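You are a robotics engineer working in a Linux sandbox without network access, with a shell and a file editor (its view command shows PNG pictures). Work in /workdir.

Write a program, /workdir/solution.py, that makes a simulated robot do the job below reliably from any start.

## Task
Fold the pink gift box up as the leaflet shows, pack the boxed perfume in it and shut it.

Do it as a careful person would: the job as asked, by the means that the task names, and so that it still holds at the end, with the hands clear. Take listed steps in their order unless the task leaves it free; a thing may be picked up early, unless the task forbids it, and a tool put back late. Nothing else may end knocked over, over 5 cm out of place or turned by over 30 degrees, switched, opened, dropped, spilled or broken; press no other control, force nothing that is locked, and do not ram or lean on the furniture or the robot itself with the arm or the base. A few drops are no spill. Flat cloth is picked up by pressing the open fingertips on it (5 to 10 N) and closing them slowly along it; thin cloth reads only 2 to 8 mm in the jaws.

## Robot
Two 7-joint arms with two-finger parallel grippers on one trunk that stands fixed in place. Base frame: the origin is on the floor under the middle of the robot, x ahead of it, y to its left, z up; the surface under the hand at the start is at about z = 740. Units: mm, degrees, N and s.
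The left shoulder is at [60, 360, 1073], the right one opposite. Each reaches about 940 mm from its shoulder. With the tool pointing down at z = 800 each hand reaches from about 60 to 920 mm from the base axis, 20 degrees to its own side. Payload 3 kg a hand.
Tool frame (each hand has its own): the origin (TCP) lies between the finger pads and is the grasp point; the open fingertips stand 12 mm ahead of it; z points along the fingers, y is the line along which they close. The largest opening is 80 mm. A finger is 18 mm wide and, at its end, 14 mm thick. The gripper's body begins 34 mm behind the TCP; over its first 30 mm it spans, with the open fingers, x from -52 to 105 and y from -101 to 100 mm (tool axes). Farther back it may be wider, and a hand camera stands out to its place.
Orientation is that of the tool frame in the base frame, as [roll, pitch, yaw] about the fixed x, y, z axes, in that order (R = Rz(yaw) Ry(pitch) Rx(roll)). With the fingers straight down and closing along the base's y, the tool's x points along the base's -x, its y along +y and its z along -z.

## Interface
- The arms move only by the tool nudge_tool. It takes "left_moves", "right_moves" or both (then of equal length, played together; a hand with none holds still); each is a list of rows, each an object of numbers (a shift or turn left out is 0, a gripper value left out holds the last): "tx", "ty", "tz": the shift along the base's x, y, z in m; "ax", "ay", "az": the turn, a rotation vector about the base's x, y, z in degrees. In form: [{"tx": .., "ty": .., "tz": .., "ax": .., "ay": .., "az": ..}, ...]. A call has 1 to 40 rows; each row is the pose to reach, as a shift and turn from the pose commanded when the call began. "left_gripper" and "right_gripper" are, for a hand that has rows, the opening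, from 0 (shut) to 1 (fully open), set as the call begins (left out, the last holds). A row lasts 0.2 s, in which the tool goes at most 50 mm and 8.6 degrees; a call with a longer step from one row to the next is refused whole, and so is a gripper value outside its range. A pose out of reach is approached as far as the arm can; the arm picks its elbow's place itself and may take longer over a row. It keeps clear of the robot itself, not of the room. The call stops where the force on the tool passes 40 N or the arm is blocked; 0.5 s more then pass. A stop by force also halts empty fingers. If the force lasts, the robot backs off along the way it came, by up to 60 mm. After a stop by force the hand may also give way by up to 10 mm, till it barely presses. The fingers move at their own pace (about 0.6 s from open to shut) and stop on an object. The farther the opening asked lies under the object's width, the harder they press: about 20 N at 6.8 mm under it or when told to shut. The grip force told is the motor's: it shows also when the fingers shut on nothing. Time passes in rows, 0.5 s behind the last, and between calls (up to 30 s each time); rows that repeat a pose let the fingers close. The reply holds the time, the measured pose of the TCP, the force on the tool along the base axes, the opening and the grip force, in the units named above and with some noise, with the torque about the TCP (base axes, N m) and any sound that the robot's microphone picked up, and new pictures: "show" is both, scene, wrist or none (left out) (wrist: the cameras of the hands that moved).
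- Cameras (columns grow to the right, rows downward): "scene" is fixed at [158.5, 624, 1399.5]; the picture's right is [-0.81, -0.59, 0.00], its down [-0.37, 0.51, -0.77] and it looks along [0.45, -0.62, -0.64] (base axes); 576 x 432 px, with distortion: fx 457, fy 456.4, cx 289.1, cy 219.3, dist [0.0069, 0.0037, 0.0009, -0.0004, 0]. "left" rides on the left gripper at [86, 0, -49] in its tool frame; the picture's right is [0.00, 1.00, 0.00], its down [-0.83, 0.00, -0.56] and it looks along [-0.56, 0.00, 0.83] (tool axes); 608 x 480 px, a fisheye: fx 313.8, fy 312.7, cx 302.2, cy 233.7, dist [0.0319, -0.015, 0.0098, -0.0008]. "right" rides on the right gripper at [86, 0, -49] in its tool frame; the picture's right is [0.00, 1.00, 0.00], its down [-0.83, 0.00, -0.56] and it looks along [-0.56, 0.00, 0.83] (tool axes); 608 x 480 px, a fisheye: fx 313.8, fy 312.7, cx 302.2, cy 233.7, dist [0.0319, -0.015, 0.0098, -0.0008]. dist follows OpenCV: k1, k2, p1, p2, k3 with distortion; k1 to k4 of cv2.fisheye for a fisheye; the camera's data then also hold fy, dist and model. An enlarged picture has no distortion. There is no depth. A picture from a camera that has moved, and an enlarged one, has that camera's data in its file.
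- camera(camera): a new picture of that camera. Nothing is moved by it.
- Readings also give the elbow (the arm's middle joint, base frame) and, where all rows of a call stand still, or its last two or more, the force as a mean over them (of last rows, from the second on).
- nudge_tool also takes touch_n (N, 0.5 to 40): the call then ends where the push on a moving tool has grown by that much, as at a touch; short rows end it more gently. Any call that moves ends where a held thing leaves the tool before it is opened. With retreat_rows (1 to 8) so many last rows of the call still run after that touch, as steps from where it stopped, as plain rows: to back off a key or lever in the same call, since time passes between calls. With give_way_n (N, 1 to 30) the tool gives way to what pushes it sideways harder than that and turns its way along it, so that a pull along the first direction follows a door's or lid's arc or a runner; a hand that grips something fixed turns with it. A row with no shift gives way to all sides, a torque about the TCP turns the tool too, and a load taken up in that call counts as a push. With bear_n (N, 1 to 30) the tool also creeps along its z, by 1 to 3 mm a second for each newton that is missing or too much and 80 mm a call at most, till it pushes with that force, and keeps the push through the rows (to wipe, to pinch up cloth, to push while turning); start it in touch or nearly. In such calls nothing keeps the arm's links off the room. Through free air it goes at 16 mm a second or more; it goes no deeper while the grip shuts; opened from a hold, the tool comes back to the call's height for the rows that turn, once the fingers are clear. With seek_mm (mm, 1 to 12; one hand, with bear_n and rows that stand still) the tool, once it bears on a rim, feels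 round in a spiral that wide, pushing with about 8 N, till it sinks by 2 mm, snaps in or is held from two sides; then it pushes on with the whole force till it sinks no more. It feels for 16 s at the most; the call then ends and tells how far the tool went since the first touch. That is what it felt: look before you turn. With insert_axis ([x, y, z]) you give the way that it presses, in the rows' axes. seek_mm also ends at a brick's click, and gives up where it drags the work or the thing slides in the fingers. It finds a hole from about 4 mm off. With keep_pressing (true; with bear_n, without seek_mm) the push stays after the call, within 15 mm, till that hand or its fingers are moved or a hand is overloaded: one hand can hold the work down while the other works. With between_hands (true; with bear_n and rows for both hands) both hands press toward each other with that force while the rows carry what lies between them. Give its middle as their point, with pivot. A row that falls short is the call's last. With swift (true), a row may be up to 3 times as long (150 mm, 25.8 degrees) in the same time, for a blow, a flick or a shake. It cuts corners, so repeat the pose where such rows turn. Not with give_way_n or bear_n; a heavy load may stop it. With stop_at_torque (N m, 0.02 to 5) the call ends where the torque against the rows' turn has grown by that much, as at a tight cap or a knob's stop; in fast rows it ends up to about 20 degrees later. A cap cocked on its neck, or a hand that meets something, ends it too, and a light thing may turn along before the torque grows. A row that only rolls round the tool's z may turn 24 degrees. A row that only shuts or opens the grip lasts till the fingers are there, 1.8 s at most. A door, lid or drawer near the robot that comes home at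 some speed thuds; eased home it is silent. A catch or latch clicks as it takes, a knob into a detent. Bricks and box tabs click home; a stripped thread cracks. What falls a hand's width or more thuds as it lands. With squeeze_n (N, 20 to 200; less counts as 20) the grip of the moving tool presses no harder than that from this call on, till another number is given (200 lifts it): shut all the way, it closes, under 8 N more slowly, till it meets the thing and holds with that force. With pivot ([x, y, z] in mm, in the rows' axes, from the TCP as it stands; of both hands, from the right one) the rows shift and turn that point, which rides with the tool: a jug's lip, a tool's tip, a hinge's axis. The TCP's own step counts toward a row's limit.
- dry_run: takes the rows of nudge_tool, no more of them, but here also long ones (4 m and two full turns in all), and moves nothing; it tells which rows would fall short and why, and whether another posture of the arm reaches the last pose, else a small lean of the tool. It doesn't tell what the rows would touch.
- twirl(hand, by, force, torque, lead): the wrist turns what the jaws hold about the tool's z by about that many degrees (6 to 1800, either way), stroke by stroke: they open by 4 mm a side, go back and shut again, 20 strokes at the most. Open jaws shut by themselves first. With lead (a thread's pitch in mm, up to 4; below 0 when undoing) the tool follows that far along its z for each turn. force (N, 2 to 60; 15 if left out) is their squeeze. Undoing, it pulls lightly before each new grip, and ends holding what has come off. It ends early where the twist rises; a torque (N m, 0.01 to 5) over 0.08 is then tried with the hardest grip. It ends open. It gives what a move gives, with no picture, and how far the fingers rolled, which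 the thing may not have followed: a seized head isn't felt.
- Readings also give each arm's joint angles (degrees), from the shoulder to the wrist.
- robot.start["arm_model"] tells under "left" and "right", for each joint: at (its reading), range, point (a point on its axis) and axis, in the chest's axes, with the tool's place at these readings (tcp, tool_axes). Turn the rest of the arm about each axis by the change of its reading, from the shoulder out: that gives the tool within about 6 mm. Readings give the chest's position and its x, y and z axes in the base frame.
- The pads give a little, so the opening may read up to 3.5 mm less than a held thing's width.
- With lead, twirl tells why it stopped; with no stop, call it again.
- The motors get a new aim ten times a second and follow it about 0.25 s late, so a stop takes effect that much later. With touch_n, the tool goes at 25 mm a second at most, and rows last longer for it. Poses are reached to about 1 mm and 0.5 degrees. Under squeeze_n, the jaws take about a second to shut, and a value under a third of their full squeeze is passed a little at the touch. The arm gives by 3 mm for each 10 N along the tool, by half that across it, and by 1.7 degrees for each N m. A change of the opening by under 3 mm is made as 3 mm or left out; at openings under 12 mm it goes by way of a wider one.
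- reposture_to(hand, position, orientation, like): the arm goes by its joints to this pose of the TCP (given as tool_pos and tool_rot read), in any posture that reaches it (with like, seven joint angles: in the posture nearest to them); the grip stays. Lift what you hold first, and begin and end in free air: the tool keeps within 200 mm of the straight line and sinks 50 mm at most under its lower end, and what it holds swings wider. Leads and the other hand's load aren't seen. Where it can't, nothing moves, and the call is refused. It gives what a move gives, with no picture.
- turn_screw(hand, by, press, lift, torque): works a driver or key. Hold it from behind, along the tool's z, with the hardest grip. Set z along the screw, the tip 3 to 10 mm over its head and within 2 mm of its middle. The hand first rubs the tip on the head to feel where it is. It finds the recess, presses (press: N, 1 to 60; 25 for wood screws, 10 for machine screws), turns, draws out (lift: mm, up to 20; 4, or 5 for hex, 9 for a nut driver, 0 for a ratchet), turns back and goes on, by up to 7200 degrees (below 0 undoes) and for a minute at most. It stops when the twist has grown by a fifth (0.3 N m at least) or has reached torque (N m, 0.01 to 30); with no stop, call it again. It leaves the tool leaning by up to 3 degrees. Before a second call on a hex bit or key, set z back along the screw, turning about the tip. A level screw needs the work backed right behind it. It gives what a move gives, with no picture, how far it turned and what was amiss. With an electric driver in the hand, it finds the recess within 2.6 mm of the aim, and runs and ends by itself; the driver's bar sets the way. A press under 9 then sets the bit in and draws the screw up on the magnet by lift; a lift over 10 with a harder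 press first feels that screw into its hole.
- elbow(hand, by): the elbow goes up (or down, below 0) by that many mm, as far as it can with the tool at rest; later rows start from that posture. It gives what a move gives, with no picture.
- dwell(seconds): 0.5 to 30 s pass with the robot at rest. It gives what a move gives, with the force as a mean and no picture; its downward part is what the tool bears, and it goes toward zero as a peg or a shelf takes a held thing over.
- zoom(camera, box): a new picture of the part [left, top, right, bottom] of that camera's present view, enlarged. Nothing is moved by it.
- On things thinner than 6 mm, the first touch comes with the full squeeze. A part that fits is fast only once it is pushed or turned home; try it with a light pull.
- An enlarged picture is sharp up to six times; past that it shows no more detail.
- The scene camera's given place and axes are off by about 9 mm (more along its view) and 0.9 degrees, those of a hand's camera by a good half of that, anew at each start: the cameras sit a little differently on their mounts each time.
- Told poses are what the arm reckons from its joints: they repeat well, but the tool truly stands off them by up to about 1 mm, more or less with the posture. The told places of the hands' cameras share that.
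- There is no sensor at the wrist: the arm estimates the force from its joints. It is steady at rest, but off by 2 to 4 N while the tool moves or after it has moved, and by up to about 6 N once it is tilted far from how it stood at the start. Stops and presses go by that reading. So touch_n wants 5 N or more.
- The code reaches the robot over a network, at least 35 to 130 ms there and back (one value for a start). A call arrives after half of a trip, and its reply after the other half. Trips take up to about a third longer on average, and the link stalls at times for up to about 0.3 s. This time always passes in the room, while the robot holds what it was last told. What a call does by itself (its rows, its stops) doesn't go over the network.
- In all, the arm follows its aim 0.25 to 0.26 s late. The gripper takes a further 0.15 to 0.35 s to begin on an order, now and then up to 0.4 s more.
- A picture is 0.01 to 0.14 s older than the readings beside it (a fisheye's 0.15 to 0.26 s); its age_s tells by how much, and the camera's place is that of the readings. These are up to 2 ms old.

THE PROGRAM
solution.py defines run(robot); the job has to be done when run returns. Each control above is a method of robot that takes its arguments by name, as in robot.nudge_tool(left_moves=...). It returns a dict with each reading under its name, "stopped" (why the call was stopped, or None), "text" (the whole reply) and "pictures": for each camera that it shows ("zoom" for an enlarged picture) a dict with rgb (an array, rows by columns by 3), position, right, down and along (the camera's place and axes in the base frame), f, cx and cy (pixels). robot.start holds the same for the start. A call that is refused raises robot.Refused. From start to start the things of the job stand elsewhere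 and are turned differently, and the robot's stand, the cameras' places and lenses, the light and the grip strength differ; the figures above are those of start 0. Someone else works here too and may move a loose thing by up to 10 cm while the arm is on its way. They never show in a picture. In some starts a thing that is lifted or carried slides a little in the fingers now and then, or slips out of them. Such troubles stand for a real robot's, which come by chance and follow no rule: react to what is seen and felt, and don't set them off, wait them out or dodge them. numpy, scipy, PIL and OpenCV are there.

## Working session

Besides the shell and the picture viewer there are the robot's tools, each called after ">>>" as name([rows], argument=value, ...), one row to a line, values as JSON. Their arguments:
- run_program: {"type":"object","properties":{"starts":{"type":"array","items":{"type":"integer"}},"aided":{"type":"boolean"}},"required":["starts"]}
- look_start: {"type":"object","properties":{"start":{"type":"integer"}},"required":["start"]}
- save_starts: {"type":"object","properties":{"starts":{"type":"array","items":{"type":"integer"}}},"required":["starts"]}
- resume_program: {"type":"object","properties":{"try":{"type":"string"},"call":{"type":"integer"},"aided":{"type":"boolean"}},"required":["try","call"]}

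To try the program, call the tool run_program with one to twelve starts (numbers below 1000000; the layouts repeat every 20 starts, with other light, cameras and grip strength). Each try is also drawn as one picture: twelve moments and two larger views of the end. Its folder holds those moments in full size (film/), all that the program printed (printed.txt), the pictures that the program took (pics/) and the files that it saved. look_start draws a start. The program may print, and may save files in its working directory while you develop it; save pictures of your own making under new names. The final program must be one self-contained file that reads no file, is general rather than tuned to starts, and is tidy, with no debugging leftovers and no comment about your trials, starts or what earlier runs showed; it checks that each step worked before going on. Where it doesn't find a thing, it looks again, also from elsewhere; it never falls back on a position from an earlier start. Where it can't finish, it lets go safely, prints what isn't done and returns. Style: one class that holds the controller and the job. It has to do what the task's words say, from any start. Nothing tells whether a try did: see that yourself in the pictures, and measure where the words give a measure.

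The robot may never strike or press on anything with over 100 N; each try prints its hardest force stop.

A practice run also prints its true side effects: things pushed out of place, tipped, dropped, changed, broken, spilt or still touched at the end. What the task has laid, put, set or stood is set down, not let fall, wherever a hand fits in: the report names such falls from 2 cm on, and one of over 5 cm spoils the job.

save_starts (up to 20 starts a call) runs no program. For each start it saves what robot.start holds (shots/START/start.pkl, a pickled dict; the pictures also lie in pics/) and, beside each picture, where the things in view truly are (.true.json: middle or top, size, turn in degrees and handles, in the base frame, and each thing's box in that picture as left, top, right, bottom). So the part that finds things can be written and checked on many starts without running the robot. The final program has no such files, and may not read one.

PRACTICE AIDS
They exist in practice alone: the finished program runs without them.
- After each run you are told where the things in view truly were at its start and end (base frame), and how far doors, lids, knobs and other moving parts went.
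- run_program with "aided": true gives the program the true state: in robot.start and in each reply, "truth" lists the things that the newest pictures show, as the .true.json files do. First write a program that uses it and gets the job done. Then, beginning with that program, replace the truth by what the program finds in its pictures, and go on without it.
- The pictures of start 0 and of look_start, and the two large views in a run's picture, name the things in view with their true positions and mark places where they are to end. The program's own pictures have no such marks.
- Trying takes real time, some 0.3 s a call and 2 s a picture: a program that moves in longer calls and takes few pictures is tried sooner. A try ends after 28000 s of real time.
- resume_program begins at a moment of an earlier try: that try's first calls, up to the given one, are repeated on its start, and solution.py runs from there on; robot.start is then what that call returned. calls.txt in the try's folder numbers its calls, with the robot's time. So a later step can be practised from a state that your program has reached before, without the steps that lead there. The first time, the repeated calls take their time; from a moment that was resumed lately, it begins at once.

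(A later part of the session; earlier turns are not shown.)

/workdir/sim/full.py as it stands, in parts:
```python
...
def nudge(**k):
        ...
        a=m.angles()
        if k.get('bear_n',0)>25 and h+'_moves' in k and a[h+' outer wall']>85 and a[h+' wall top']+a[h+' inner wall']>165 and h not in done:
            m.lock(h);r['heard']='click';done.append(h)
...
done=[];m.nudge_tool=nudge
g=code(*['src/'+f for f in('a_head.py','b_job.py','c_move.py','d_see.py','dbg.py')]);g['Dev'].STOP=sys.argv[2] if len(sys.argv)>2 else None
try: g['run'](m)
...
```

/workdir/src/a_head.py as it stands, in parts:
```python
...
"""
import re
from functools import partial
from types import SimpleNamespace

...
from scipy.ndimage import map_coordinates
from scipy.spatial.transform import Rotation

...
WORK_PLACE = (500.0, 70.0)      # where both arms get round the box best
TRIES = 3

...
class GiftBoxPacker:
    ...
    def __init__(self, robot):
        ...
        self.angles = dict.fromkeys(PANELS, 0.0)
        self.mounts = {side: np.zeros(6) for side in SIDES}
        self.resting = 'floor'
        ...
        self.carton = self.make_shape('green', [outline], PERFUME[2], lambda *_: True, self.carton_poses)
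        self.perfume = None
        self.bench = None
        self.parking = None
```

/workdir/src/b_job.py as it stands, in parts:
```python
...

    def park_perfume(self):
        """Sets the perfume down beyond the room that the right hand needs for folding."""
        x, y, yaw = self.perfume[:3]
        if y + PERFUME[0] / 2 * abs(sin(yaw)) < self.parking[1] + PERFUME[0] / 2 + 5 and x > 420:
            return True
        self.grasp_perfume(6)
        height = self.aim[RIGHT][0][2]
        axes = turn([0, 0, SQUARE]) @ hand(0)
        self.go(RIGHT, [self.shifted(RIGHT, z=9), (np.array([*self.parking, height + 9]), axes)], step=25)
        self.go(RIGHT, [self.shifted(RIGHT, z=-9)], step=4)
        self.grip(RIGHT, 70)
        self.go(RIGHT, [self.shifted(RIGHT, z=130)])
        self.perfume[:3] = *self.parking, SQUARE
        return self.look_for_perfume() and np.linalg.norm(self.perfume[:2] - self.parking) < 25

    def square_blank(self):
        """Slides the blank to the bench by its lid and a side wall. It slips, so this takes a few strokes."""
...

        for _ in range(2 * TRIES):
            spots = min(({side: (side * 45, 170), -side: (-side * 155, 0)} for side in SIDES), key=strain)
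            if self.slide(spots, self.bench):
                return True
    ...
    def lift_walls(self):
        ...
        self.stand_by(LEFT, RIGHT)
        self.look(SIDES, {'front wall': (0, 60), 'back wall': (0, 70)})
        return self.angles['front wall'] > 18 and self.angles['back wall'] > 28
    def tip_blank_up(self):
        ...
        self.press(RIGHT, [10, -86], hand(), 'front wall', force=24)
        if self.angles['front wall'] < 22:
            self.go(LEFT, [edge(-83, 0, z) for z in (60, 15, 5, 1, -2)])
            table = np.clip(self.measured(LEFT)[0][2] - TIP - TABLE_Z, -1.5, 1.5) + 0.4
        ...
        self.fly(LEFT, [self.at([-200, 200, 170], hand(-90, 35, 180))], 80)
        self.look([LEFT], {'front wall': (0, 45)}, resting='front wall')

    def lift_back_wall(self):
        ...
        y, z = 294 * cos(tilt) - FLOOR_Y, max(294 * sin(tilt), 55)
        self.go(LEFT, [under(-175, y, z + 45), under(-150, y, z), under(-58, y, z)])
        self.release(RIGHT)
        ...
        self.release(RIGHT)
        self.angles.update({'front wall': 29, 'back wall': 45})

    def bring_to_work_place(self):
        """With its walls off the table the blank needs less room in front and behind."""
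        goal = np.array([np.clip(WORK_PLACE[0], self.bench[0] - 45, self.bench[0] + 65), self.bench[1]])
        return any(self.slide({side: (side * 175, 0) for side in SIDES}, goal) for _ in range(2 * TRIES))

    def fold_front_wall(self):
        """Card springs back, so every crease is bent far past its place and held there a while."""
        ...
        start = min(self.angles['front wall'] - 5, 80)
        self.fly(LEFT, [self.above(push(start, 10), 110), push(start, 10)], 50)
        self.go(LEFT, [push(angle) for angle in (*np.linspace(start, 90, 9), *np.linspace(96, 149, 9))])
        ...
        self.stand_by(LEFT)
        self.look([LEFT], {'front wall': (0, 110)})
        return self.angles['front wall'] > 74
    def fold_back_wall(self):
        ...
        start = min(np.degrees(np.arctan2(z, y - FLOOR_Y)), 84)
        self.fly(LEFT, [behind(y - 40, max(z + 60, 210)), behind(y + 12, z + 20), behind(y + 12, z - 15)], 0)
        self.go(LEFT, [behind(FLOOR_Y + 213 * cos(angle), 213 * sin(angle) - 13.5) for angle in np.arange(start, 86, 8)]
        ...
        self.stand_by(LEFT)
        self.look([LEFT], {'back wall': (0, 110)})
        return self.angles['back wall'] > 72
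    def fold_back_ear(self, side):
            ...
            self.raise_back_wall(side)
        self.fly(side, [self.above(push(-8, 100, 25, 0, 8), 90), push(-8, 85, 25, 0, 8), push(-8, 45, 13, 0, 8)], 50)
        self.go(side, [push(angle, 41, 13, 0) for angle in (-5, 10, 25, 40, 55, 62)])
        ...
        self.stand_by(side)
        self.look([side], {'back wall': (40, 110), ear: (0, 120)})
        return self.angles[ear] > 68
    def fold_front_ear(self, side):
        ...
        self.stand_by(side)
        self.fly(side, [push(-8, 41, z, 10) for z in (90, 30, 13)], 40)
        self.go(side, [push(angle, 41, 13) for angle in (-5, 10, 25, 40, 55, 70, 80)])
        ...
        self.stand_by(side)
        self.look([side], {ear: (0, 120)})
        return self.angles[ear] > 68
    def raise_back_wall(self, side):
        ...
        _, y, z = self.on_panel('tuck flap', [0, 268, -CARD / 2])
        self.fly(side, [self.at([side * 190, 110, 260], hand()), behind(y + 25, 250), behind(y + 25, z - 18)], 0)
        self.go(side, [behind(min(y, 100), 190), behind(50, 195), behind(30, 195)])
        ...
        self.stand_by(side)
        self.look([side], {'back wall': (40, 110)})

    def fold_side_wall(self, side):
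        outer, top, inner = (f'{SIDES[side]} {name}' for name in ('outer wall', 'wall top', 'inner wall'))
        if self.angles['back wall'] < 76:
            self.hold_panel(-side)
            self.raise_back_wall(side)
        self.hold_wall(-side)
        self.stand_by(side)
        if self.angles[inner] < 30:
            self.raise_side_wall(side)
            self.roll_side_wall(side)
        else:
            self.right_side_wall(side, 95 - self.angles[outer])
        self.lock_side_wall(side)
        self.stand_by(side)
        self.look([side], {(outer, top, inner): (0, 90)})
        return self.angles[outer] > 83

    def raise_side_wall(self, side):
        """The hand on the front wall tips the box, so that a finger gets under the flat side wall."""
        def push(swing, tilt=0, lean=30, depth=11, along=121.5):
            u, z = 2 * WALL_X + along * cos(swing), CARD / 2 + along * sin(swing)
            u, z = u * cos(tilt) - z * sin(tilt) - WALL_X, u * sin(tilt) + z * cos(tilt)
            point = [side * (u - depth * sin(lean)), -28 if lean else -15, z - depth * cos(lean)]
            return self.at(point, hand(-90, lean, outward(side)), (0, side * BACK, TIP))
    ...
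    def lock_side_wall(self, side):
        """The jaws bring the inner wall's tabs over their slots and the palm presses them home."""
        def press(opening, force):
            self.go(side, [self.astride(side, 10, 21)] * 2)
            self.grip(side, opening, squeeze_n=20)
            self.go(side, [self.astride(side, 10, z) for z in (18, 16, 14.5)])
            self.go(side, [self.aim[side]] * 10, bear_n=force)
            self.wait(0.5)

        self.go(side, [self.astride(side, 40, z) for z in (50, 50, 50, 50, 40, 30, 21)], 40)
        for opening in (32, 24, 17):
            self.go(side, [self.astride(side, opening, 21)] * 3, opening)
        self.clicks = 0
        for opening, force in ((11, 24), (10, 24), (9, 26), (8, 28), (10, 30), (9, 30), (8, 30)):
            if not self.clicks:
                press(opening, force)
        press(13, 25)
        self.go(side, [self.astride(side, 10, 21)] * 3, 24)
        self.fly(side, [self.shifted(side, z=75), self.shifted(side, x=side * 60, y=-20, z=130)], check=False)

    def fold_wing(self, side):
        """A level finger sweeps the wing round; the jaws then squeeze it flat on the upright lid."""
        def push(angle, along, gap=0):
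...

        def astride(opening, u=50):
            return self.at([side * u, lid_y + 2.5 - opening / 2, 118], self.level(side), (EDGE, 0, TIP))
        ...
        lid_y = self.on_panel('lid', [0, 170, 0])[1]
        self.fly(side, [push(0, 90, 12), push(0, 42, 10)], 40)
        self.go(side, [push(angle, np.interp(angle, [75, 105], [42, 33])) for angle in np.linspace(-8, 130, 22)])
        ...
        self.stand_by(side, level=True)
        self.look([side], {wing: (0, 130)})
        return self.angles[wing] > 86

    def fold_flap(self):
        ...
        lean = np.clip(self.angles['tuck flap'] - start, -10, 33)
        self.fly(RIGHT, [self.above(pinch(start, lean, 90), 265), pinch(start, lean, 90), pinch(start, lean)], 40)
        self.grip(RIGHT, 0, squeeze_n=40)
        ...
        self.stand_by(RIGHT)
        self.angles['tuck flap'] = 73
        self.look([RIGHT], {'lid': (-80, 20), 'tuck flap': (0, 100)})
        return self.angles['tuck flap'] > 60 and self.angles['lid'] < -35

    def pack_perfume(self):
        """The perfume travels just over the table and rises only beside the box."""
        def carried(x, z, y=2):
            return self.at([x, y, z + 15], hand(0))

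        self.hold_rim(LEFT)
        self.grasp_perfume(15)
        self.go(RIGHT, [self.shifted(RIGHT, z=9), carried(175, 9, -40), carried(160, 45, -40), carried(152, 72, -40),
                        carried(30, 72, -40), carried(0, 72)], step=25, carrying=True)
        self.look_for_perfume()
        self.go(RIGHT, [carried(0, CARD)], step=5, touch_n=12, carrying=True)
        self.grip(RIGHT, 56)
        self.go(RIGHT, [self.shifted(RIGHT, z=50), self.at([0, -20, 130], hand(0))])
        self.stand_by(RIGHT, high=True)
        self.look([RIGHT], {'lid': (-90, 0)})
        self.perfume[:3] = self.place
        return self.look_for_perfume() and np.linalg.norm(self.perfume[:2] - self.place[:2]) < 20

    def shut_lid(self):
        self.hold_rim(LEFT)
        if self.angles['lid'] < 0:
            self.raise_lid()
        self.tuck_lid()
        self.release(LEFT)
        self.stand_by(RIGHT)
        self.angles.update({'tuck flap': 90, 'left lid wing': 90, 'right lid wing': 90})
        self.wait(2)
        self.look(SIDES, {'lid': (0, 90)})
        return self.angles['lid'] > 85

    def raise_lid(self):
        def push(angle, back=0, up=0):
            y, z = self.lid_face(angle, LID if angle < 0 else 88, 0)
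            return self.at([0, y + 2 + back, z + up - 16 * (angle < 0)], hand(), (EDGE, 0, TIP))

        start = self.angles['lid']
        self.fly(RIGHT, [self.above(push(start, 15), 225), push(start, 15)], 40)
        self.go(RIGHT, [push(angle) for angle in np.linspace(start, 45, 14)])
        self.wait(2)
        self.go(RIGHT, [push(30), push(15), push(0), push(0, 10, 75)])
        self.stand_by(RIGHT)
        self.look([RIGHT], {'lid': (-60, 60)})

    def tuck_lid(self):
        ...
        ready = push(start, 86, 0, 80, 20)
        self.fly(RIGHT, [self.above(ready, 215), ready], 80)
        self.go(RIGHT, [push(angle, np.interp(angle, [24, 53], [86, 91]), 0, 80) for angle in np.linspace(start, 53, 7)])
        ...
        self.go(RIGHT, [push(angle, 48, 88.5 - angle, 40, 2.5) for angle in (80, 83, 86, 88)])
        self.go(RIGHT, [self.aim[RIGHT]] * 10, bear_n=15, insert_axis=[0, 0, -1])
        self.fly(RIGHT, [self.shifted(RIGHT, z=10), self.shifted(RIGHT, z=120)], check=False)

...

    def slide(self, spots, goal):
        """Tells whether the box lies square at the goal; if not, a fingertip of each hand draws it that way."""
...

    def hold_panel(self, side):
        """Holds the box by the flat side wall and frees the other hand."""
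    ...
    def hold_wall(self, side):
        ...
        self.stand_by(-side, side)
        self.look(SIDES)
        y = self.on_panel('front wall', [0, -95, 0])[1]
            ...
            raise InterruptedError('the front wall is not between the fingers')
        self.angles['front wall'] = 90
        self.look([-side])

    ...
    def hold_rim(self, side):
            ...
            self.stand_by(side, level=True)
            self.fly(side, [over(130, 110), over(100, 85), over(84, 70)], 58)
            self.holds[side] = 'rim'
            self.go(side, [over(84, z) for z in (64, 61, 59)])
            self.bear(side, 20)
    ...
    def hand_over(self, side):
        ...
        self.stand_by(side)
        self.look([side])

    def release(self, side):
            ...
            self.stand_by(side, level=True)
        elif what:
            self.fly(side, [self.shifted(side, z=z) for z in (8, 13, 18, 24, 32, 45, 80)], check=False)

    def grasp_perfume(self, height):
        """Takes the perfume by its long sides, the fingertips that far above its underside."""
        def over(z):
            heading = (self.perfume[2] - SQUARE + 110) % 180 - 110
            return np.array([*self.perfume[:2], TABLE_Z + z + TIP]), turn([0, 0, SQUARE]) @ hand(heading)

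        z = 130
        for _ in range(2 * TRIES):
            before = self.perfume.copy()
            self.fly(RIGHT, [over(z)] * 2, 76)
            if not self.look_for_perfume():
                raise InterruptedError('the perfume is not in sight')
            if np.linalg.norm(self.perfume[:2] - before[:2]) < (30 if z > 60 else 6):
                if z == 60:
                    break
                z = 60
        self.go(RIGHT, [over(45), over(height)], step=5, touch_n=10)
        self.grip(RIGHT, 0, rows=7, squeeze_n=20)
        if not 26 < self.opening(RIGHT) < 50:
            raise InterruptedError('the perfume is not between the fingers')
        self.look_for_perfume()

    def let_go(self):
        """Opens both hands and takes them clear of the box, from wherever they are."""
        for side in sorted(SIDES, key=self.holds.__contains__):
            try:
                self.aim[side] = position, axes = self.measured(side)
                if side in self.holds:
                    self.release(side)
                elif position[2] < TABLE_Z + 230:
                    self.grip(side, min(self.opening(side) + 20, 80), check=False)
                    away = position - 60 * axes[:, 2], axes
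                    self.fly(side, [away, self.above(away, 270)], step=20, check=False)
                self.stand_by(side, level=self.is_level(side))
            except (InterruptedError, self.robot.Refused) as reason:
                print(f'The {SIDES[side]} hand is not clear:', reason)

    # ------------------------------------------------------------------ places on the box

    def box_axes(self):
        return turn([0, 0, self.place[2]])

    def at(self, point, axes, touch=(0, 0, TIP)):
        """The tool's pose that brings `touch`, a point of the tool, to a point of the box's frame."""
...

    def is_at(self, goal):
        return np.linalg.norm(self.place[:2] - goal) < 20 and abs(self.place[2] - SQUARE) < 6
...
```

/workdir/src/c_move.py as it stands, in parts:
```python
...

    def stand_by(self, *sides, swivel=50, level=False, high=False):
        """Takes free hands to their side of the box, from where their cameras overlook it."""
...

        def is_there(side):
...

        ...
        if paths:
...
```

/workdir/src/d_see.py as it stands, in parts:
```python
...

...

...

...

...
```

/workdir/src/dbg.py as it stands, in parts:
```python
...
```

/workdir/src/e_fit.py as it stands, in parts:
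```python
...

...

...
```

```bash
cd /workdir; mkdir -p old && cp -r src old/src_043
python - <<'E'
def sub(f,pairs):
    s=open(f).read()
    for a,b in pairs:
        if isinstance(a,tuple): i=s.index(a[0]);j=s.index(a[1],i) if a[1] else len(s);s=s[:i]+b+s[j:]
        else:
            assert s.count(a)==1,(f,a,s.count(a));s=s.replace(a,b)
    open(f,'w').write(s)
open('/workdir/tools/sub.py','w').write('''def sub(f,pairs):
    s=open(f).read()
    for a,b in pairs:
        if isinstance(a,tuple): i=s.index(a[0]);j=s.index(a[1],i) if a[1] else len(s);s=s[:i]+b+s[j:]
        else:
            assert s.count(a)==1,(f,a,s.count(a));s=s.replace(a,b)
    open(f,'w').write(s)
''')
sub('src/a_head.py',[
("import re\n","import re\nfrom contextlib import suppress\n"),
("from scipy.spatial.transform","from scipy.spatial import cKDTree\nfrom scipy.spatial.transform"),
("TRIES = 3","TRIES = 4"),
("        self.mounts = {side","        self.bent = {}                  # creases bent since the last look, with the angles expected\n        self.loose = {'lid'}            # creases that may spring or sag\n        self.mounts = {side"),
("        self.perfume = None\n        self.bench = None\n        self.parking = None\n",
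 "        self.perfume = None             # x, y, yaw, pitch, roll and height of its middle\n        self.underside = None           # of the held perfume, in the tool's frame\n        self.viewpoints = iter(VIEWPOINTS)\n        self.bench = self.work_place = self.parking = None\n"),
("TRIES = 4\n","VIEWPOINTS = ((470, 50), (540, 130), (500, -20), (450, 110))\nTRIES = 4\n"),
])
sub('src/b_job.py',[
(("    def park_perfume","    def square_blank"),'''    def park_perfume(self):
        """Sets the perfume down beyond the room that the right hand needs for folding."""
        def is_aside():
            return self.edge_points(self.carton, self.perfume)[:, 1].max() < self.parking[1] + PERFUME[0] / 2 + 20

        if not is_aside():
            self.grasp_perfume(6)
            self.carry([(np.array([*self.perfume[:2], TABLE_Z + 9]), self.aim[RIGHT][1]),
                        (np.array([*self.parking, TABLE_Z + 9]), turn([0, 0, SQUARE]) @ hand(0))])
            self.release(RIGHT)
            self.look_for_perfume()
        return is_aside()

'''),
("""        self.look(SIDES, {'front wall': (0, 60), 'back wall': (0, 70)})""","        self.look(SIDES)"),
("""        if self.angles['front wall'] < 22:
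""","""        self.bent = {'front wall': 19}
        if self.angles['front wall'] < 22:
"""),
("self.look([LEFT], {'front wall': (0, 45)}, resting='front wall')","self.look([LEFT], resting='front wall')"),
("""        self.go(LEFT, [under(-175, y, z + 45)""","""        self.bent = {'front wall': 29, 'back wall': 46}
        self.go(LEFT, [under(-175, y, z + 45)"""),
("        self.angles.update({'front wall': 29, 'back wall': 45})\n",""),
(("        goal = np.array([np.clip(WORK","    def fold_front_wall"),'''        spots = {side: (side * 175, 0) for side in SIDES}
        return any(self.slide(spots, self.work_place, 20 + 12 * stroke) for stroke in range(TRIES + 1))

'''),
("if self.slide(spots, self.bench):","if self.slide(spots, self.bench, 16 + 2 * stroke):"),
("""        for _ in range(2 * TRIES):
            spots = min""","""        for stroke in range(2 * TRIES):
            spots = min"""),
("""        self.fly(LEFT, [self.above(push(start, 10), 110)""","""        self.bent = {'front wall': 83}
        self.fly(LEFT, [self.above(push(start, 10), 110)"""),
("self.look([LEFT], {'front wall': (0, 110)})","self.look([LEFT])"),
("""        self.fly(LEFT, [behind(y - 40""","""        self.bent = {'back wall': 80}
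        self.fly(LEFT, [behind(y - 40"""),
("self.look([LEFT], {'back wall': (0, 110)})","self.look([LEFT])"),
("""        self.fly(side, [self.above(push(-8, 100""","""        self.bent = {'back wall': 80, ear: 83}
        self.fly(side, [self.above(push(-8, 100"""),
("self.look([side], {'back wall': (40, 110), ear: (0, 120)})","self.look([side])"),
("""        self.fly(side, [push(-8, 41, z, 10)""","""        self.bent = {ear: 83}
        self.fly(side, [push(-8, 41, z, 10)"""),
("self.look([side], {ear: (0, 120)})","self.look([side])"),
("""        self.fly(side, [self.at([side * 190, 110, 260]""","""        self.bent = {'back wall': 81}
        self.fly(side, [self.at([side * 190, 110, 260]"""),
("self.look([side], {'back wall': (40, 110)})","self.look([side])"),
(("    def fold_side_wall","    def raise_side_wall"),'''    def fold_side_wall(self, side):
        outer, top, inner, *ears = (f'{SIDES[side]} {name}' for name in
                                    ('outer wall', 'wall top', 'inner wall', 'front ear', 'back ear'))
        if self.angles['back wall'] < 76:
            (self.hold_panel if side == RIGHT else self.hold_rim)(-side)
            self.raise_back_wall(side)
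        self.hold_wall(-side)
        self.stand_by(side)
        self.bent = {outer: 90}
        if self.angles[inner] < 30:
            self.raise_side_wall(side)
            self.roll_side_wall(side)
        else:
            self.right_side_wall(side, 95 - self.angles[outer])
        self.lock_side_wall(side)
        self.stand_by(side)
        self.look([side])
        locked = self.angles[inner] > 75 or self.clicks > 0 and self.angles[outer] > 70
        if locked:
            self.fix(outer, top, inner, *ears)
        return locked

'''),
(("        def press(opening, force):","    def fold_wing"),'''        def press(opening, force):
            with suppress(InterruptedError):
                self.go(side, [self.astride(side, 10, 21)] * 2)
                self.grip(side, opening, squeeze_n=20)
                self.go(side, [self.astride(side, 10, z) for z in (18, 16)])
                self.go(side, [self.aim[side]] * 10, bear_n=force)
                self.wait(0.5)

        self.go(side, [self.astride(side, 40, z) for z in (50, 50, 50, 50, 40, 30, 21)], 40)
        self.clicks = 0
        for opening in (32, 24, 17):
            self.go(side, [self.astride(side, opening, 21)] * 3, opening)
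        for opening, force in ((10, 24), (9, 24), (11, 24), (8, 26), (10, 28), (9, 28), (8, 28)):
            if not self.clicks:
                press(opening, force)
        press(13, 22)
        self.go(side, [self.astride(side, 10, 21)] * 3, 24)
        self.fly(side, [self.shifted(side, z=75), self.shifted(side, x=side * 60, y=-20, z=130)], check=False)

'''),
("""        self.fly(side, [push(0, 90, 12)""","""        self.bent = {wing: 94}
        self.fly(side, [push(0, 90, 12)"""),
("""self.look([side], {wing: (0, 130)})
        return self.angles[wing] > 86""","""self.look([side])
        return self.angles[wing] > 82"""),
("""        self.fly(RIGHT, [self.above(pinch(start, lean, 90)""","""        self.bent = {'lid': -55, 'tuck flap': 73}
        self.fly(RIGHT, [self.above(pinch(start, lean, 90)"""),
("""        self.angles['tuck flap'] = 73
        self.look([RIGHT], {'lid': (-80, 20), 'tuck flap': (0, 100)})""","        self.look([RIGHT])"),
(("    def pack_perfume","    def raise_lid"),'''    def pack_perfume(self):
        """The perfume travels just over the table and rises only beside the box."""
        def carry(*points):
            self.carry([self.at(point, hand(0), (0, 0, 0)) for point in points])

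        self.hold_rim(LEFT)
        if self.is_packed():
            return True
        self.grasp_perfume(15)
        x, y, _ = self.in_box_frame(self.carton_poses(self.perfume)[1][0])
        if x > 175:
            carry((x, y, 9), (175, -40, 9), (160, -40, 45), (152, -40, 72))
        else:
            carry((x, y, 72))
        carry((min(x, 150), -40, 72), (30, -40, 72), (0, 2, 72))
        self.release(RIGHT)
        self.stand_by(RIGHT, out=90)
        return self.is_packed()

    def is_packed(self):
        """Looks whether the perfume lies in the box and leaves room for the lid's wings and flap."""
        self.look_for_perfume()
        points = self.in_box_frame(self.edge_points(self.carton, self.perfume))
        return np.all((points > (-72, -44, -10)) & (points < (72, 58, RIM)))

    def shut_lid(self):
        """The lid is checked from low at the side, where a gap under it shows best."""
        self.hold_rim(LEFT)
        self.stand_by(RIGHT)
        self.look([RIGHT])
        if self.angles['lid'] < 0:
            self.raise_lid()
        self.tuck_lid()
        self.stand_by(RIGHT)
        self.fly(LEFT, [self.at([-230, 0, 85], self.level(LEFT))])
        self.wait(2)
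        self.look(SIDES)
        self.stand_by(LEFT, level=True)
        return self.angles['lid'] > 86

'''),
("""        self.fly(RIGHT, [self.above(push(start, 15), 225)""","""        self.bent = {'lid': 7}
        self.fly(RIGHT, [self.above(push(start, 15), 225)"""),
("self.look([RIGHT], {'lid': (-60, 60)})","self.look([RIGHT])"),
("""        self.fly(RIGHT, [self.above(ready, 215)""","""        self.bent = {'lid': 91}
        self.fly(RIGHT, [self.above(ready, 215)"""),
("""        self.go(RIGHT, [self.aim[RIGHT]] * 10, bear_n=15, insert_axis=[0, 0, -1])
""","""        self.bear(RIGHT, 12)
        self.release(LEFT)
        self.bear(RIGHT, 15)
"""),
(("    def slide","    def hold_panel"),'''    def slide(self, spots, goal, tolerance):
        """Tells whether the box lies square at the goal; if not, a fingertip of each hand draws it that way."""
        def poses(places, heights):
            return {side: [(self.at([*spot, z], hand(), place=place)[0], turn([0, 0, SQUARE]) @ hand(outward(side)))
                           for place in places for z in heights] for side, spot in spots.items()}

        before = self.place
        self.move(poses([before], [170]), dict.fromkeys(SIDES, 0), free=True)
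        self.look(SIDES)
        way = [*goal, SQUARE] - self.place
        if np.linalg.norm(way[:2]) < tolerance and abs(way[2]) < 6:
            return True
        if np.linalg.norm(self.place[:2] - before[:2]) < 70:
            self.move(poses([self.place], (45, 20, 10, 5, 2, 0)))
            with suppress(InterruptedError):
                self.move(poses(self.place + np.outer([0.28, 0.56, 0.84, 1.12], way), [0]), step=7)
                self.place = self.place + way
            self.move({side: [self.shifted(side, z=z) for z in (6, 15, 40)] for side in SIDES})
        return False

'''),
("over(100, 85), over(84, 70)]","over(100, 85), over(87, 70)]"),
("[over(84, z) for z","[over(87, z) for z"),
("""        self.angles['front wall'] = 90
        self.look([-side])""","""        self.angles['front wall'] = 90
        self.look([-side])"""),
("""        elif what:
""","""        elif what == 'perfume':
            self.set_down()
        elif what:
"""),
(("    def grasp_perfume","    def let_go"),'''    def grasp_perfume(self, height):
        """Takes the perfume by its long sides, the fingertips that far above its underside."""
        def over(z):
            heading = (self.perfume[2] - SQUARE + 110) % 180 - 110
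            return np.array([*self.perfume[:2], TABLE_Z + z + TIP]), turn([0, 0, SQUARE]) @ hand(heading)

        z = 130
        for _ in range(2 * TRIES):
            in_box = np.linalg.norm(self.perfume[:2] - self.place[:2]) < 60
            self.fly(RIGHT, [over(z)], 62 if in_box else 76)
            self.look_for_perfume()
            miss = np.linalg.norm(over(z)[0] - self.aim[RIGHT][0])
            if z == 60 and miss < 6:
                break
            z = 60 if miss < 30 else 130
        else:
            raise InterruptedError('the perfume does not stay in place')
        self.go(RIGHT, [over(45), over(height)], step=5, touch_n=20 if in_box else 10)
        self.grip(RIGHT, 0, rows=7, squeeze_n=20)
        if not 26 < self.opening(RIGHT) < 50:
            raise InterruptedError('the perfume is not between the fingers')
        self.holds[RIGHT] = 'perfume'
        self.underside = np.array([0, 0, TIP + height])
        self.look_in_hand()

    def carry(self, path):
        """Brings the middle of the perfume's underside along a path, and makes up for a slide in the fingers."""
        def poses(points):
            return [(point - axes @ self.underside, axes) for point, axes in points]

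        self.go(RIGHT, poses(path), step=25, carrying=True)
        self.look_in_hand()
        self.go(RIGHT, poses(path[-1:]), step=10, carrying=True)

    def set_down(self):
        """Lowers the perfume till it rests and lets it go. The first touch may be the hand's on the lid."""
        self.perfume[:2] = self.aim[RIGHT][0][:2]
        for force in (12, 8):
            if self.opening(RIGHT) > 26 and self.aim[RIGHT][0][2] > TABLE_Z + self.underside[2] + 7:
                with suppress(InterruptedError):
                    self.go(RIGHT, [self.above(self.aim[RIGHT], self.underside[2] + 1)], step=5, touch_n=force)
        self.grip(RIGHT, self.opening(RIGHT) + 12, check=False)
        self.fly(RIGHT, [self.shifted(RIGHT, z=50), self.shifted(RIGHT, y=-22, z=115)], check=False)

'''),
("for side in sorted(SIDES, key=self.holds.__contains__):","for side in sorted((RIGHT, LEFT), key=self.holds.__contains__):"),
(("    def at(self","    def astride"),'''    def at(self, point, axes, touch=(0, 0, TIP), place=None):
        """The tool's pose that brings `touch`, a point of the tool, to a point of the box's frame."""
        x, y, yaw = self.place if place is None else place
        spin = turn([0, 0, yaw])
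        return [x, y, TABLE_Z] + spin @ (point - axes @ touch), spin @ axes

    def in_box_frame(self, points):
        return (points - [*self.place[:2], TABLE_Z]) @ self.box_axes()

'''),
(("    def is_at(self","    @staticmethod\n    def panel_frames"),'''    def fix(self, *names):
        """Notes that these creases are locked square."""
        self.angles.update(dict.fromkeys(names, 90.0))
        self.loose -= set(names)

'''),
])
sub('src/c_move.py',[
(("    def stand_by","        def is_there"),'''    def stand_by(self, *sides, swivel=50, level=False, out=200):
        """Takes free hands to their side of the box, from where their cameras overlook it."""
        def pose(side):
            return (self.at([side * 240, 0, 200], self.level(side), place=place) if level else
                    self.at([side * out, -20, 220], hand(-90 + 65 * side), place=place))

'''),
("        paths = {side: [pose(side)] * 2 for side in sides if","        place = np.clip(self.place, (400, 0, SQUARE - 12), (640, 140, SQUARE + 12))\n        paths = {side: [pose(side)] * 2 for side in sides if"),
("self.at([side * 250, -20, 290], hand())[0]","self.at([side * 250, -20, 290], hand(), place=place)[0]"),
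])
open('src/d_see.py','w').write('''
    # ------------------------------------------------------------------ looking

    def survey(self):
        """Looks at the table from several sides, learns how the cameras sit and chooses where to work."""
        def views(x, y, out, z, twist, lean=0):
            self.move({side: [(np.array([x, y - side * out, TABLE_Z + z]),
                               turn([0, 0, SQUARE]) @ hand(-90 + side * twist, lean, 90))] * 2 for side in SIDES},
                      dict.fromkeys(SIDES, 80), free=True)
            return self.pictures(SIDES)

        pictures = views(*next(self.viewpoints), 200, 330, 5, lean=15)
        for side in SIDES:
            self.swing(side, self.aim[side], 45)
        flat = np.zeros(len(PANELS))
        spreads = np.r_[30, 30, 10, flat]
        self.mounts = {side: np.zeros(6) for side in SIDES}
        values = self.search_box(pictures, np.r_[WORK_PLACE, SQUARE, flat], 280, np.arange(-180, 180, 10))
        values = self.fit(pictures, self.blank, values, spreads, (16, 10))[0]
        x, y = np.clip(values[:2] + [30, 0], (450, 30), (580, 200))
        pictures += views(x, y, 200, 220, 85) + views(x - 20, y, 150, 150, 15)
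        values, share = self.fit(pictures, self.blank, values, spreads, (20, 14, 8, 5, 3, 3), calibrate=True)
        self.perfume, perfume_share = self.match_perfume(pictures, (520, -100), 340)
        if share < 0.42 or perfume_share < 0.3:
            return False
        self.place = values[:3]
        self.choose_places(pictures, values)
        return True

    def choose_places(self, pictures, values):
        """Maps the bare table, and picks where to crease the blank, to fold the box and to set the perfume aside."""
        def roomy(footprint, wish, leeway):
            spots = self.grid(*leeway, 5)[:, :2] + wish
            spots = spots[spots[:, 0] > 410]
            crowding = (20 - taken.query(spots[:, None] + footprint[:, :2], distance_upper_bound=20)[0]).clip(0)
            return spots[np.argmin(crowding.sum(axis=1) + abs(spots - wish) @ [1, 3])]

        cells = self.grid(480, 560, 5) + [600, -20, TABLE_Z]
        bare = np.max([self.sample(cv2.blur(picture['wood'], (5, 5)), self.project(picture, cells))
                       for picture in pictures], axis=0) > 0.7
        own = cKDTree(np.vstack([self.face_points(values), self.edge_points(self.carton, self.perfume)])[:, :2])
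        taken = cKDTree(cells[~bare & (own.query(cells[:, :2])[0] > 28), :2])
        self.bench = roomy(self.edge_points(self.blank, np.r_[0, 0, SQUARE, values[3:]])[::4], WORK_PLACE, (100, 40))
        self.work_place = roomy(self.grid(130, 210, 20) + [75, 0, 0], (WORK_PLACE[0], self.bench[1]), (100, 0))
        self.parking = roomy(self.grid(70, 50, 20), self.work_place - [0, 370], (150, 10))

    def pictures(self, sides):
        self.wait(0.5)
        return [self.prepare(self.robot.camera(camera=SIDES[side])['pictures'][SIDES[side]], side) for side in sides]

    def look(self, sides, resting='floor'):
        """Brings the box's place and angles up to date. The panel `resting` lies on the table."""
        pictures = self.pictures(sides)
        self.resting = resting
        self.loose |= set(self.bent)
        guess = np.r_[self.place, list({**self.angles, **self.bent}.values())]
        matches = [self.match_box(pictures, guess)]
        if matches[0][1] < (0.25 if self.holds else 0.5):
            matches.append(self.match_box(pictures, self.search_box(pictures, guess, 130, np.arange(-40, 41, 5))))
        values, share = max(matches, key=lambda match: match[1])
        if share < 0.18:
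            raise InterruptedError('the box is not in sight')
        shift = np.linalg.norm((values[:3] - self.place) * [1, 1, 2])
        self.angles, self.bent = dict(zip(PANELS, values[3:])), {}
        if shift > 8 or not all(map(self.is_level, sides)):     # a level camera judges distance poorly
            self.place = values[:3]
        if shift > 16 and self.holds:
            raise InterruptedError('the box has slipped')

    def look_again(self):
        free = [side for side in SIDES if side not in self.holds]
        for side in free:
            self.stand_by(side, level=self.is_level(side))
        self.look(free)

    def look_for_perfume(self):
        """Looks from where the right hand is, and then from higher places."""
        for y in (None, -170, -300, -30):
            if y is not None:
                view = np.array([self.work_place[0], y, TABLE_Z + 270]), turn([0, 0, SQUARE]) @ hand(-40)
                self.fly(RIGHT, [self.above(self.aim[RIGHT], 270), view], 80)
            values, share = self.match_perfume(self.pictures([RIGHT]), self.perfume, 150 if y is None else 400)
            if share > 0.36:
                self.perfume = values
                return
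        raise InterruptedError('the perfume is not in sight')

    def look_in_hand(self):
        """Sees how the perfume lies between the fingers."""
        pictures = self.pictures([RIGHT])
        if self.opening(RIGHT) < 26:
            raise InterruptedError('the perfume has slipped out')
        position, axes = self.measured(RIGHT)
        x, y, z = position + axes @ self.underside
        pitch, roll, height = POSTURES[int(self.opening(RIGHT) < 38)]
        guess = [x, y, np.degrees(np.arctan2(axes[1, 0], axes[0, 0])), pitch, roll, z - TABLE_Z + height]
        values, share = self.fit_perfume(pictures, guess, (10, 10, 3, 10, 0, 10), (45, 30, 22, 15, 9, 6, 4, 3))
        if share > 0.36:
            self.perfume = values
            self.underside = ([*values[:2], self.edge_points(self.carton, values)[:, 2].min()] - position) @ axes
''')
sub('src/e_fit.py',[
("        self.last = offsets - change @ slopes, clarity\n",""),
("        self.green = green\n",""),
('''        """The perfume's turn and shift, from its x, y, yaw, pitch, roll and height over the table."""\n''',''),
("    def trace(self",'''    def face_points(self, values):
        return np.array([axes @ point + shift
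                         for (*_, outline), axes, shift in zip(PANELS.values(), *self.panel_poses(values))
                         for point in self.grid(200, 260, 20)
                         if cv2.pointPolygonTest(np.float32(outline), point[:2], False) > 0])

    def trace(self'''),
(('''        """Counts the points on the box's edges''',"            beside = "),'''        """Scores a pose of the box by the pink that it covers and by the edges that the pictures show or lack."""
        total = 0.0
        for picture in pictures:
            corners = np.int32(8 * self.project(picture, self.edge_points(self.blank, values)))
            covered = np.zeros(picture['pink'].shape, np.uint8)
            for part in range(len(PANELS)):
                cv2.fillConvexPoly(covered, cv2.convexHull(corners[self.blank.parts == part]), 1, shift=3)
            total += picture['pink'][covered > 0].sum() / 60
            _, pixels, normals, ending = self.trace(picture, self.blank, values)
'''),
(("    def search_box","    def match_perfume"),'''    def search_box(self, pictures, values, reach, turns):
        points = self.face_points(np.r_[0, 0, 0, values[3:]])
        return np.r_[self.search(pictures, 'pink', points, values, reach, values[2] + turns), values[3:]]

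    def match_box(self, pictures, values):
        """Fits the box's place and angles, trying every way that a crease just bent may have come to rest."""
        for gap, reaches in ((7, (14, 9, 6)), (2.5, (5, 3, 3))):
            for name, expected in self.bent.items():
                angles = dict(zip(PANELS, values[3:]))
                tries = [(np.r_[values[:3], list({**angles, **fold}.values())], abs(fold[name] - expected) / 20)
                         for fold in self.folds(name, 0.6 * gap)]
                values = max(tries, key=lambda tried: self.likeness(pictures, tried[0], gap) - tried[1])[0]
            spreads = np.r_[15, 15, 6, 4 * np.isin(list(PANELS), list(self.loose))]
            values, share = self.fit(pictures, self.blank, values, spreads, reaches)
        return values, share

    @staticmethod
    def folds(name, step):
        """The ways a crease may stand. A side wall may be straight, rolled and sprung back, or locked."""
        if 'outer' not in name:
            return [{name: angle} for angle in np.arange(105 if 'wing' in name else 92, -90 * (name == 'lid') - 4, -step)]
        names = name, name.replace('outer wall', 'wall top'), name.replace('outer', 'inner')
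        shapes = [(angle, *rest) for angle in np.arange(0, 80, step) for rest in ((0, 0), (40, 63))] + [(90, 90, 90)]
        return [dict(zip(names, shape)) for shape in shapes]

'''),
])
E
cat > mk.sh <<'E'
#!/bin/bash
# ./mk.sh            -> final;   ./mk.sh dbg.py [more] -> development build
cd /workdir/src; if [ $# = 0 ]; then cat a_head.py b_job.py c_move.py d_see.py e_fit.py z_tail.py; else cat a_head.py b_job.py c_move.py d_see.py e_fit.py "$@"; fi > /workdir/solution.py
E
python - <<'E'
import sys;sys.path.insert(0,'/workdir/tools')
from sub import sub
sub('/workdir/tools/ev.py',[
("E[k[0]]=89.5;E[k[1:]]=89.5","E[k[0]]=90"),
(("        for k,a in E.items():","        tp=trueplace"),'''        if r['lost'] and 'side_wall' in r['step']: E={SIDES[int(r['step'][15:-2])]+' outer wall':90}
        c.bent=E;c.place=r['prior']['place'].copy();c.holds=r['holds'];c.pictures=lambda s:P
        c.reading=r['shots'][0]['reading'];c.aim={s:c.measured(s) for s in SIDES}
        if 'wall' in c.holds.values(): c.angles['front wall']=90
        try: c.look([p['side'] for p in P],r['resting'])
        except InterruptedError as x: print(d,i,r['step'],x)
        ang=c.angles;v=np.r_[c.place,list(ang.values())];q=c.fit(P,c.blank,v,np.r_[9,9,9,np.zeros(17)],(3,))[1]
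'''),
(("            if w+' outer wall' in E and","    return out"),'''            if w+' outer wall' in E and ang[w+' inner wall']>75: c.fix(*[f'{w} {n}' for n in('outer wall','wall top','inner wall','front ear','back ear')])
''')])
E
export OMP_NUM_THREADS=1 OPENBLAS_NUM_THREADS=1; time python tools/ev.py
```

```text
square_blank LR 29 m -0.3,0.1,0.1 mx 2.1,1.8,0.5 q0.41 
lift_walls L 11 m -1.4,0.7,0.0 mx 3.2,3.8,0.6 q0.54  F:-1..0
lift_walls LR 10 m -0.0,0.1,0.1 mx 0.7,2.0,0.3 q0.49 
_to_work_place LR 23 m 0.0,-0.4,0.1 mx 0.9,1.9,0.3 q0.37 
old_front_wall L 10 m -0.2,-0.6,-0.0 mx 1.2,2.3,0.7 q0.52 
old_front_wall L 10 m -0.4,-0.2,-0.1 mx 2.3,1.1,0.7 q0.37  F:-1..8
fold_back_wall L 10 m -1.2,-0.3,-0.1 mx 2.8,1.1,0.7 q0.46  B:-2..-0
_back_ear(-1,) L 10 m -0.6,-0.1,-0.0 mx 1.4,2.4,0.5 q0.49  B:-1..-0 lbe:-0..3
front_ear(-1,) L 10 m -0.0,-0.3,-0.1 mx 1.4,2.2,0.5 q0.52  lfe:-1..2
d_back_ear(1,) R 10 m 0.5,-0.3,0.2 mx 1.9,1.4,0.4 q0.51 
d_back_ear(1,) R 10 m 0.4,-0.1,0.1 mx 1.7,2.0,0.5 q0.49  B:-2..-1
d_back_ear(1,) R 10 m -0.0,-0.0,0.1 mx 1.2,2.4,0.4 q0.43  B:-2..-0 rbe:-0..3
_front_ear(1,) R 10 m -0.1,-0.2,0.2 mx 1.0,2.3,0.5 q0.53  rfe:-1..-0
_side_wall(1,) R 10 m -0.4,-0.1,0.0 mx 1.3,2.2,0.3 q0.57  B:-1..0
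_side_wall(1,) LR 11 m 0.0,-0.2,0.1 mx 1.1,2.1,0.4 q0.52 
_side_wall(1,) R 11 m 0.0,-0.0,0.1 mx 2.0,2.0,0.5 q0.48 
_side_wall(1,) R 10 m -0.7,0.1,-0.1 mx 2.3,1.5,0.6 q0.27  ro:-31..1 rt:-88..2 ri:-91..-1
side_wall(-1,) LR 10 m -0.5,-0.1,-0.0 mx 1.6,2.5,0.5 q0.43  ro:-33..0 rt:-88..2 ri:-91..-1
side_wall(-1,) L 10 m 0.1,-0.2,0.0 mx 1.3,2.0,0.2 q0.46  ro:-33..1 rt:-88..2 ri:-91..-1
side_wall(-1,) L 10 m 0.2,0.1,0.3 mx 2.0,2.3,0.7 q0.43  lo:-10..1 ro:-33..8 lt:-49..2 rt:-88..2 li:-28..1 ri:-91..-1
fold_wing(-1,) L 10 m -0.2,-0.1,0.1 mx 1.0,0.7,0.3 q0.08  ro:-33..10 lt:-49..2 rt:-88..2 li:-28..1 ri:-91..-1
fold_wing(1,) R 10 m -0.8,0.5,0.2 mx 3.6,2.0,0.7 q0.40  lt:-55..-5 rt:-88..2 li:-22..5 ri:-91..-1
fold_wing(1,) R 10 m 0.7,0.2,0.2 mx 1.2,0.8,0.5 q0.24  lt:-55..-5 rt:-88..2 li:-22..5 ri:-92..-1 rw:-4..3
fold_flap R 10 m -1.1,0.4,-0.0 mx 2.4,2.8,0.6 q0.45  LID:-1..1 TUCK:-21..0 lt:-55..-5 rt:-88..2 li:-22..5 ri:-92..-1
pack_perfume R 9 m -1.1,-0.2,0.0 mx 2.1,1.3,0.4 q0.46  LID:-1..1 lt:-55..-5 rt:-49..2 li:-22..6 ri:-30..-1
shut_lid R 10 m -0.5,0.2,-0.1 mx 1.8,2.7,0.7 q0.35  LID:-1..6 lt:-55..-5 rt:-49..2 li:-21..6 ri:-30..-1 lw:-19..-1
shut_lid LR 11 m -0.2,0.3,-0.2 mx 1.1,2.4,0.8 q0.36  LID:0..14 TUCK:-13..1 lt:-55..-5 rt:-48..2 li:-21..6 ri:-30..-1
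shut_lid LR 2 m -0.0,0.0,-0.1 mx 0.0,0.1,0.2 q0.50  LID:20..20 rt:-47..2 ri:-30..-1
shut_lid R 2 m -0.5,0.0,-0.1 mx 0.9,0.1,0.2 q0.47  LID:-1..21 TUCK:-24..2 rt:-47..2 ri:-30..-1
lift_walls LR 2 m -0.1,-1.1,0.1 mx 0.1,1.3,0.2 q0.63 
_side_wall(1,) LR 1 m 0.3,-0.8,0.2 mx 0.3,0.8,0.2 q0.49  ro:0..0
pack_perfume LR 3 m 0.2,-0.1,0.2 mx 0.5,0.6,0.3 q0.48  ro:-34..1 lt:-55..-5 rt:-88..-47 li:-22..5 ri:-92..-29
pack_perfume R 3 m -0.4,-0.5,0.3 mx 2.3,1.0,0.4 q0.49  lt:-55..-5 rt:-88..-47 li:-22..5 ri:-92..-29
_to_work_place L 2 m 0.1,-0.1,0.1 mx 0.5,0.2,0.3 q0.55 
t 0.8031188793480396 6.737253665924072
real	2m48.553s
user	4m53.149s
sys	0m3.148s
```

```bash
cd /workdir; export OMP_NUM_THREADS=1 OPENBLAS_NUM_THREADS=1
python - <<'E'
import sys;sys.path.insert(0,'/workdir/tools')
from sub import sub
sub('tools/ev.py',[("and ang[w+' inner wall']>75:","and not r['lost']:")])
sub('src/b_job.py',[("""        self.lock_side_wall(side)
        self.stand_by(side)""","""        self.lock_side_wall(side)
        self.stand_by(side, out=100)""")])
sub('src/dbg.py',[(("class Dev(",None),'''class Dev(GiftBoxPacker):
    STOP=None
    def __init__(s,robot):
        spy=Spy(robot);spy.c=s;super().__init__(spy);s.rec=[];s.shots=[];s.seen={};s.q=[]
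    def attempt(s,step,again):
        name=getattr(step,'func',step).__name__+str(getattr(step,'args',''))
        if s.STOP and name.startswith(s.STOP): raise SystemExit
        s.stepname=name;s.robot.say('##',name,again);ok=super().attempt(step,again)
        s.robot.say('   q',*[f"{h[0]} {fm(s.reading[h+'_joint angles'])} sw={s.arm(sd,s.reading[h+'_joint angles'])[3]:.0f}" for sd,h in SIDES.items()],'place',fm(s.place))
        if not ok: print('FAILED',name,again,'call',s.robot.n);s.robot.say('## FAILED')
        return ok
    def pictures(s,sides):
        s.wait(0.5);out=[]
        for side in sides:
            reading={k:v for k,v in s.reading.items() if k not in('pictures','truth','text')}
            r=s.robot.camera(camera=SIDES[side]);s.seen.update(s.robot.now);s.shots.append(dict(n=s.robot.n,side=side,reading=reading))
            out.append(s.prepare(r['pictures'][SIDES[side]],side) if 'pictures' in r else None)
        return out
    def record(s,kind,**k):
        s.rec.append(dict(kind=kind,step=s.stepname,shots=s.shots,truth=s.seen,holds=dict(s.holds),after=s.prior(),q=s.q,**k));seen=s.seen;s.shots=[];s.seen={};q=s.q;s.q=[]
        pickle.dump(s.rec,open('looks.pkl','wb'))
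        o=f'   {kind}#{len(s.rec)-1} q={fm(q,2)}';p=trueplace(seen)
        if kind!='perfume':
            o+=f' place={fm(s.place,1)} '+' '.join(f'{SHORT[n]}={s.angles[n]:.0f}'+(f'/{seen[n]["now"]:.0f}' if n in seen else '') for n in SHORT if n in k.get('bent',()) or n in seen and abs(s.angles[n]-seen[n]['now'])>7)
            if p is not None: o+=f' err={fm(np.r_[s.box_axes()[:2,:2].T@(s.place-p)[:2],s.place[2]-p[2]],1)}'
        if kind!='look' and s.perfume is not None:
            o+=f' perfume={fm(s.perfume)}';t=seen.get('boxed perfume')
            if t: o+=f" true={fm(t['centre'])},{t['yaw']},{t.get('tilt')}"
            if s.holds.get(RIGHT)=='perfume': o+=f' underside={fm(s.underside)}'
        if kind=='survey' and s.bench is not None: o+=f' bench={fm(s.bench)} work={fm(s.work_place)} parking={fm(s.parking)} mounts {fm(s.mounts[-1],1)} {fm(s.mounts[1],1)}'
        s.robot.say(o)
    def prior(s): return dict(place=s.place.copy(),angles=dict(s.angles),loose=set(s.loose),perfume=None if s.perfume is None else s.perfume.copy(),mounts={k:v.copy() for k,v in s.mounts.items()})
    def recorded(s,kind,f,*a,**k):
        prior=s.prior();bent=dict(s.bent)
        try: return f(*a,**k)
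        finally: s.record(kind,prior=prior,bent=bent,resting=s.resting)
    def match_box(s,*a): r=super().match_box(*a);s.q.append(r[1]);return r
    def match_perfume(s,*a): n=len(s.q);r=super().match_perfume(*a);s.q[n:]=[r[1]];return r
    def fit_perfume(s,*a): r=super().fit_perfume(*a);s.q.append(r[1]);return r
    def fit(s,*a,**k):
        r=super().fit(*a,**k)
        if k: s.q.append(r[1])
        return r
    def survey(s): return s.recorded('survey',super().survey)
    def look(s,*a,**k): return s.recorded('look',super().look,*a,**k)
    def look_for_perfume(s): return s.recorded('perfume',super().look_for_perfume)
    def look_in_hand(s): return s.recorded('perfume',super().look_in_hand)
def run(robot):
    try: Dev(robot).run()
    except SystemExit: pass
'''),("if name=='camera': return r","if name=='camera' or st[0].function=='pictures': return r")])
E
cat > src/mock.py <<'E'

class Dev(Dev):
    """truth in place of pictures, for the mock robot"""
    def tv(s):
        p=trueplace(s.robot.T);return np.r_[p,[s.robot.T[n]['now'] if n in s.robot.T else 0 for n in PANELS]]
    def tp(s): t=s.robot.T['boxed perfume'];return np.array([*t['centre'][:2],t['yaw'],0,0,t['centre'][2]-740])
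    def search_box(s,*a): return s.tv()
    def match_box(s,*a): return s.tv(),.6
    def fit(s,*a,**k): return s.tv(),.6
    def match_perfume(s,*a): return s.tp(),.6
    fit_perfume=match_perfume
    def choose_places(s,pictures,values):
        P=np.vstack([v[3] for v in PANELS.values()])@s.box_axes()[:2,:2].T+s.place[:2]
        s.bench=np.array([max(P[:,0].min()+108,415),70.]);s.work_place=np.array([500,70.]);s.parking=np.array([500,-300.])
E
sed -i "s/'d_see.py','dbg.py')/'d_see.py','e_fit.py','dbg.py','mock.py')/; s/k.get('bear_n',0)>25/k.get('bear_n',0)>23/" sim/full.py
cat > /tmp/t5.py <<'E'
exec(open('/workdir/tools/off.py').read())
A=[a for a in pickle.load(open('/tmp/perf.pkl','rb')) if a['i']==0];c=packer()
for a in A:
    c.mounts=a['mounts'];P=[c.prepare(*p) for p in a['pics']];t=time.time();c.perfume,q=c.match_perfume(P,(520,-100),340);t1=time.time()
    c.choose_places(P,np.r_[a['prior']['place'],np.zeros(17)]);print(a['d'][-7:],c.perfume,round(q,2),c.bench,c.work_place,c.parking,round(t1-t,1),round(time.time()-t1,1))
E
python /tmp/t5.py & (time timeout 550 python sim/full.py 0) 2>&1 | tail -20; wait
```

```text
Traceback (most recent call last):
  File "/workdir/sim/full.py", line 16, in <module>
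    try: g['run'](m)
         ~~~~~~~~^^^
  File "sol", line 1343, in run
  File "sol", line 140, in run
  File "sol", line 140, in <genexpr>
  File "sol", line 1302, in attempt
  File "sol", line 151, in attempt
  File "sol", line 1338, in survey
  File "sol", line 1329, in recorded
  File "sol", line 932, in survey
  File "sol", line 930, in views
  File "sol", line 1311, in pictures
KeyError: 'left'

real	0m2.019s
user	0m1.937s
sys	0m0.051s
start12 [ 551.4 -178.8  122.6   -0.3    0.    15.8] 0.61 [455.  70.] [500.  70.] [ 500. -300.] 0.5 0.1
start13 [ 417.8 -208.2   78.9   -0.2    0.    16.1] 0.65 [425.  70.] [485.  70.] [ 485. -300.] 0.5 0.1
start15 [ 533.2 -198.1  142.3   -0.     0.    16. ] 0.62 [500.  70.] [500.  70.] [ 500. -300.] 0.5 0.1
start16 [ 491.4 -116.6   56.    -0.1    0.    15.5] 0.68 [480.  70.] [500.  70.] [ 500. -300.] 0.5 0.1
start17 [ 672.5 -132.3   70.1   -0.2    0.    15.7] 0.58 [590.  70.] [535.  70.] [ 540. -300.] 0.5 0.1
_start5 [ 544.  -264.6   65.8   -0.5    0.    16.1] 0.54 [500.  70.] [500.  70.] [ 500. -300.] 0.5 0.1
_start6 [ 421.3 -158.2  138.4   -0.1    0.    15.5] 0.74 [415.  70.] [455.  70.] [ 455. -300.] 0.5 0.1
_start7 [ 457.7 -164.6   92.7   -0.3    0.    16.2] 0.67 [500.  70.] [500.  70.] [ 500. -300.] 0.5 0.1
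_start1 [525.8 -35.9 112.3  -0.3   0.   16. ] 0.6 [500.  70.] [500.  70.] [ 500. -300.] 0.5 0.1
_start9 [ 520.3 -166.9   61.5   -0.3    0.    15.8] 0.75 [515.  70.] [500.  70.] [ 500. -300.] 0.5 0.1
```

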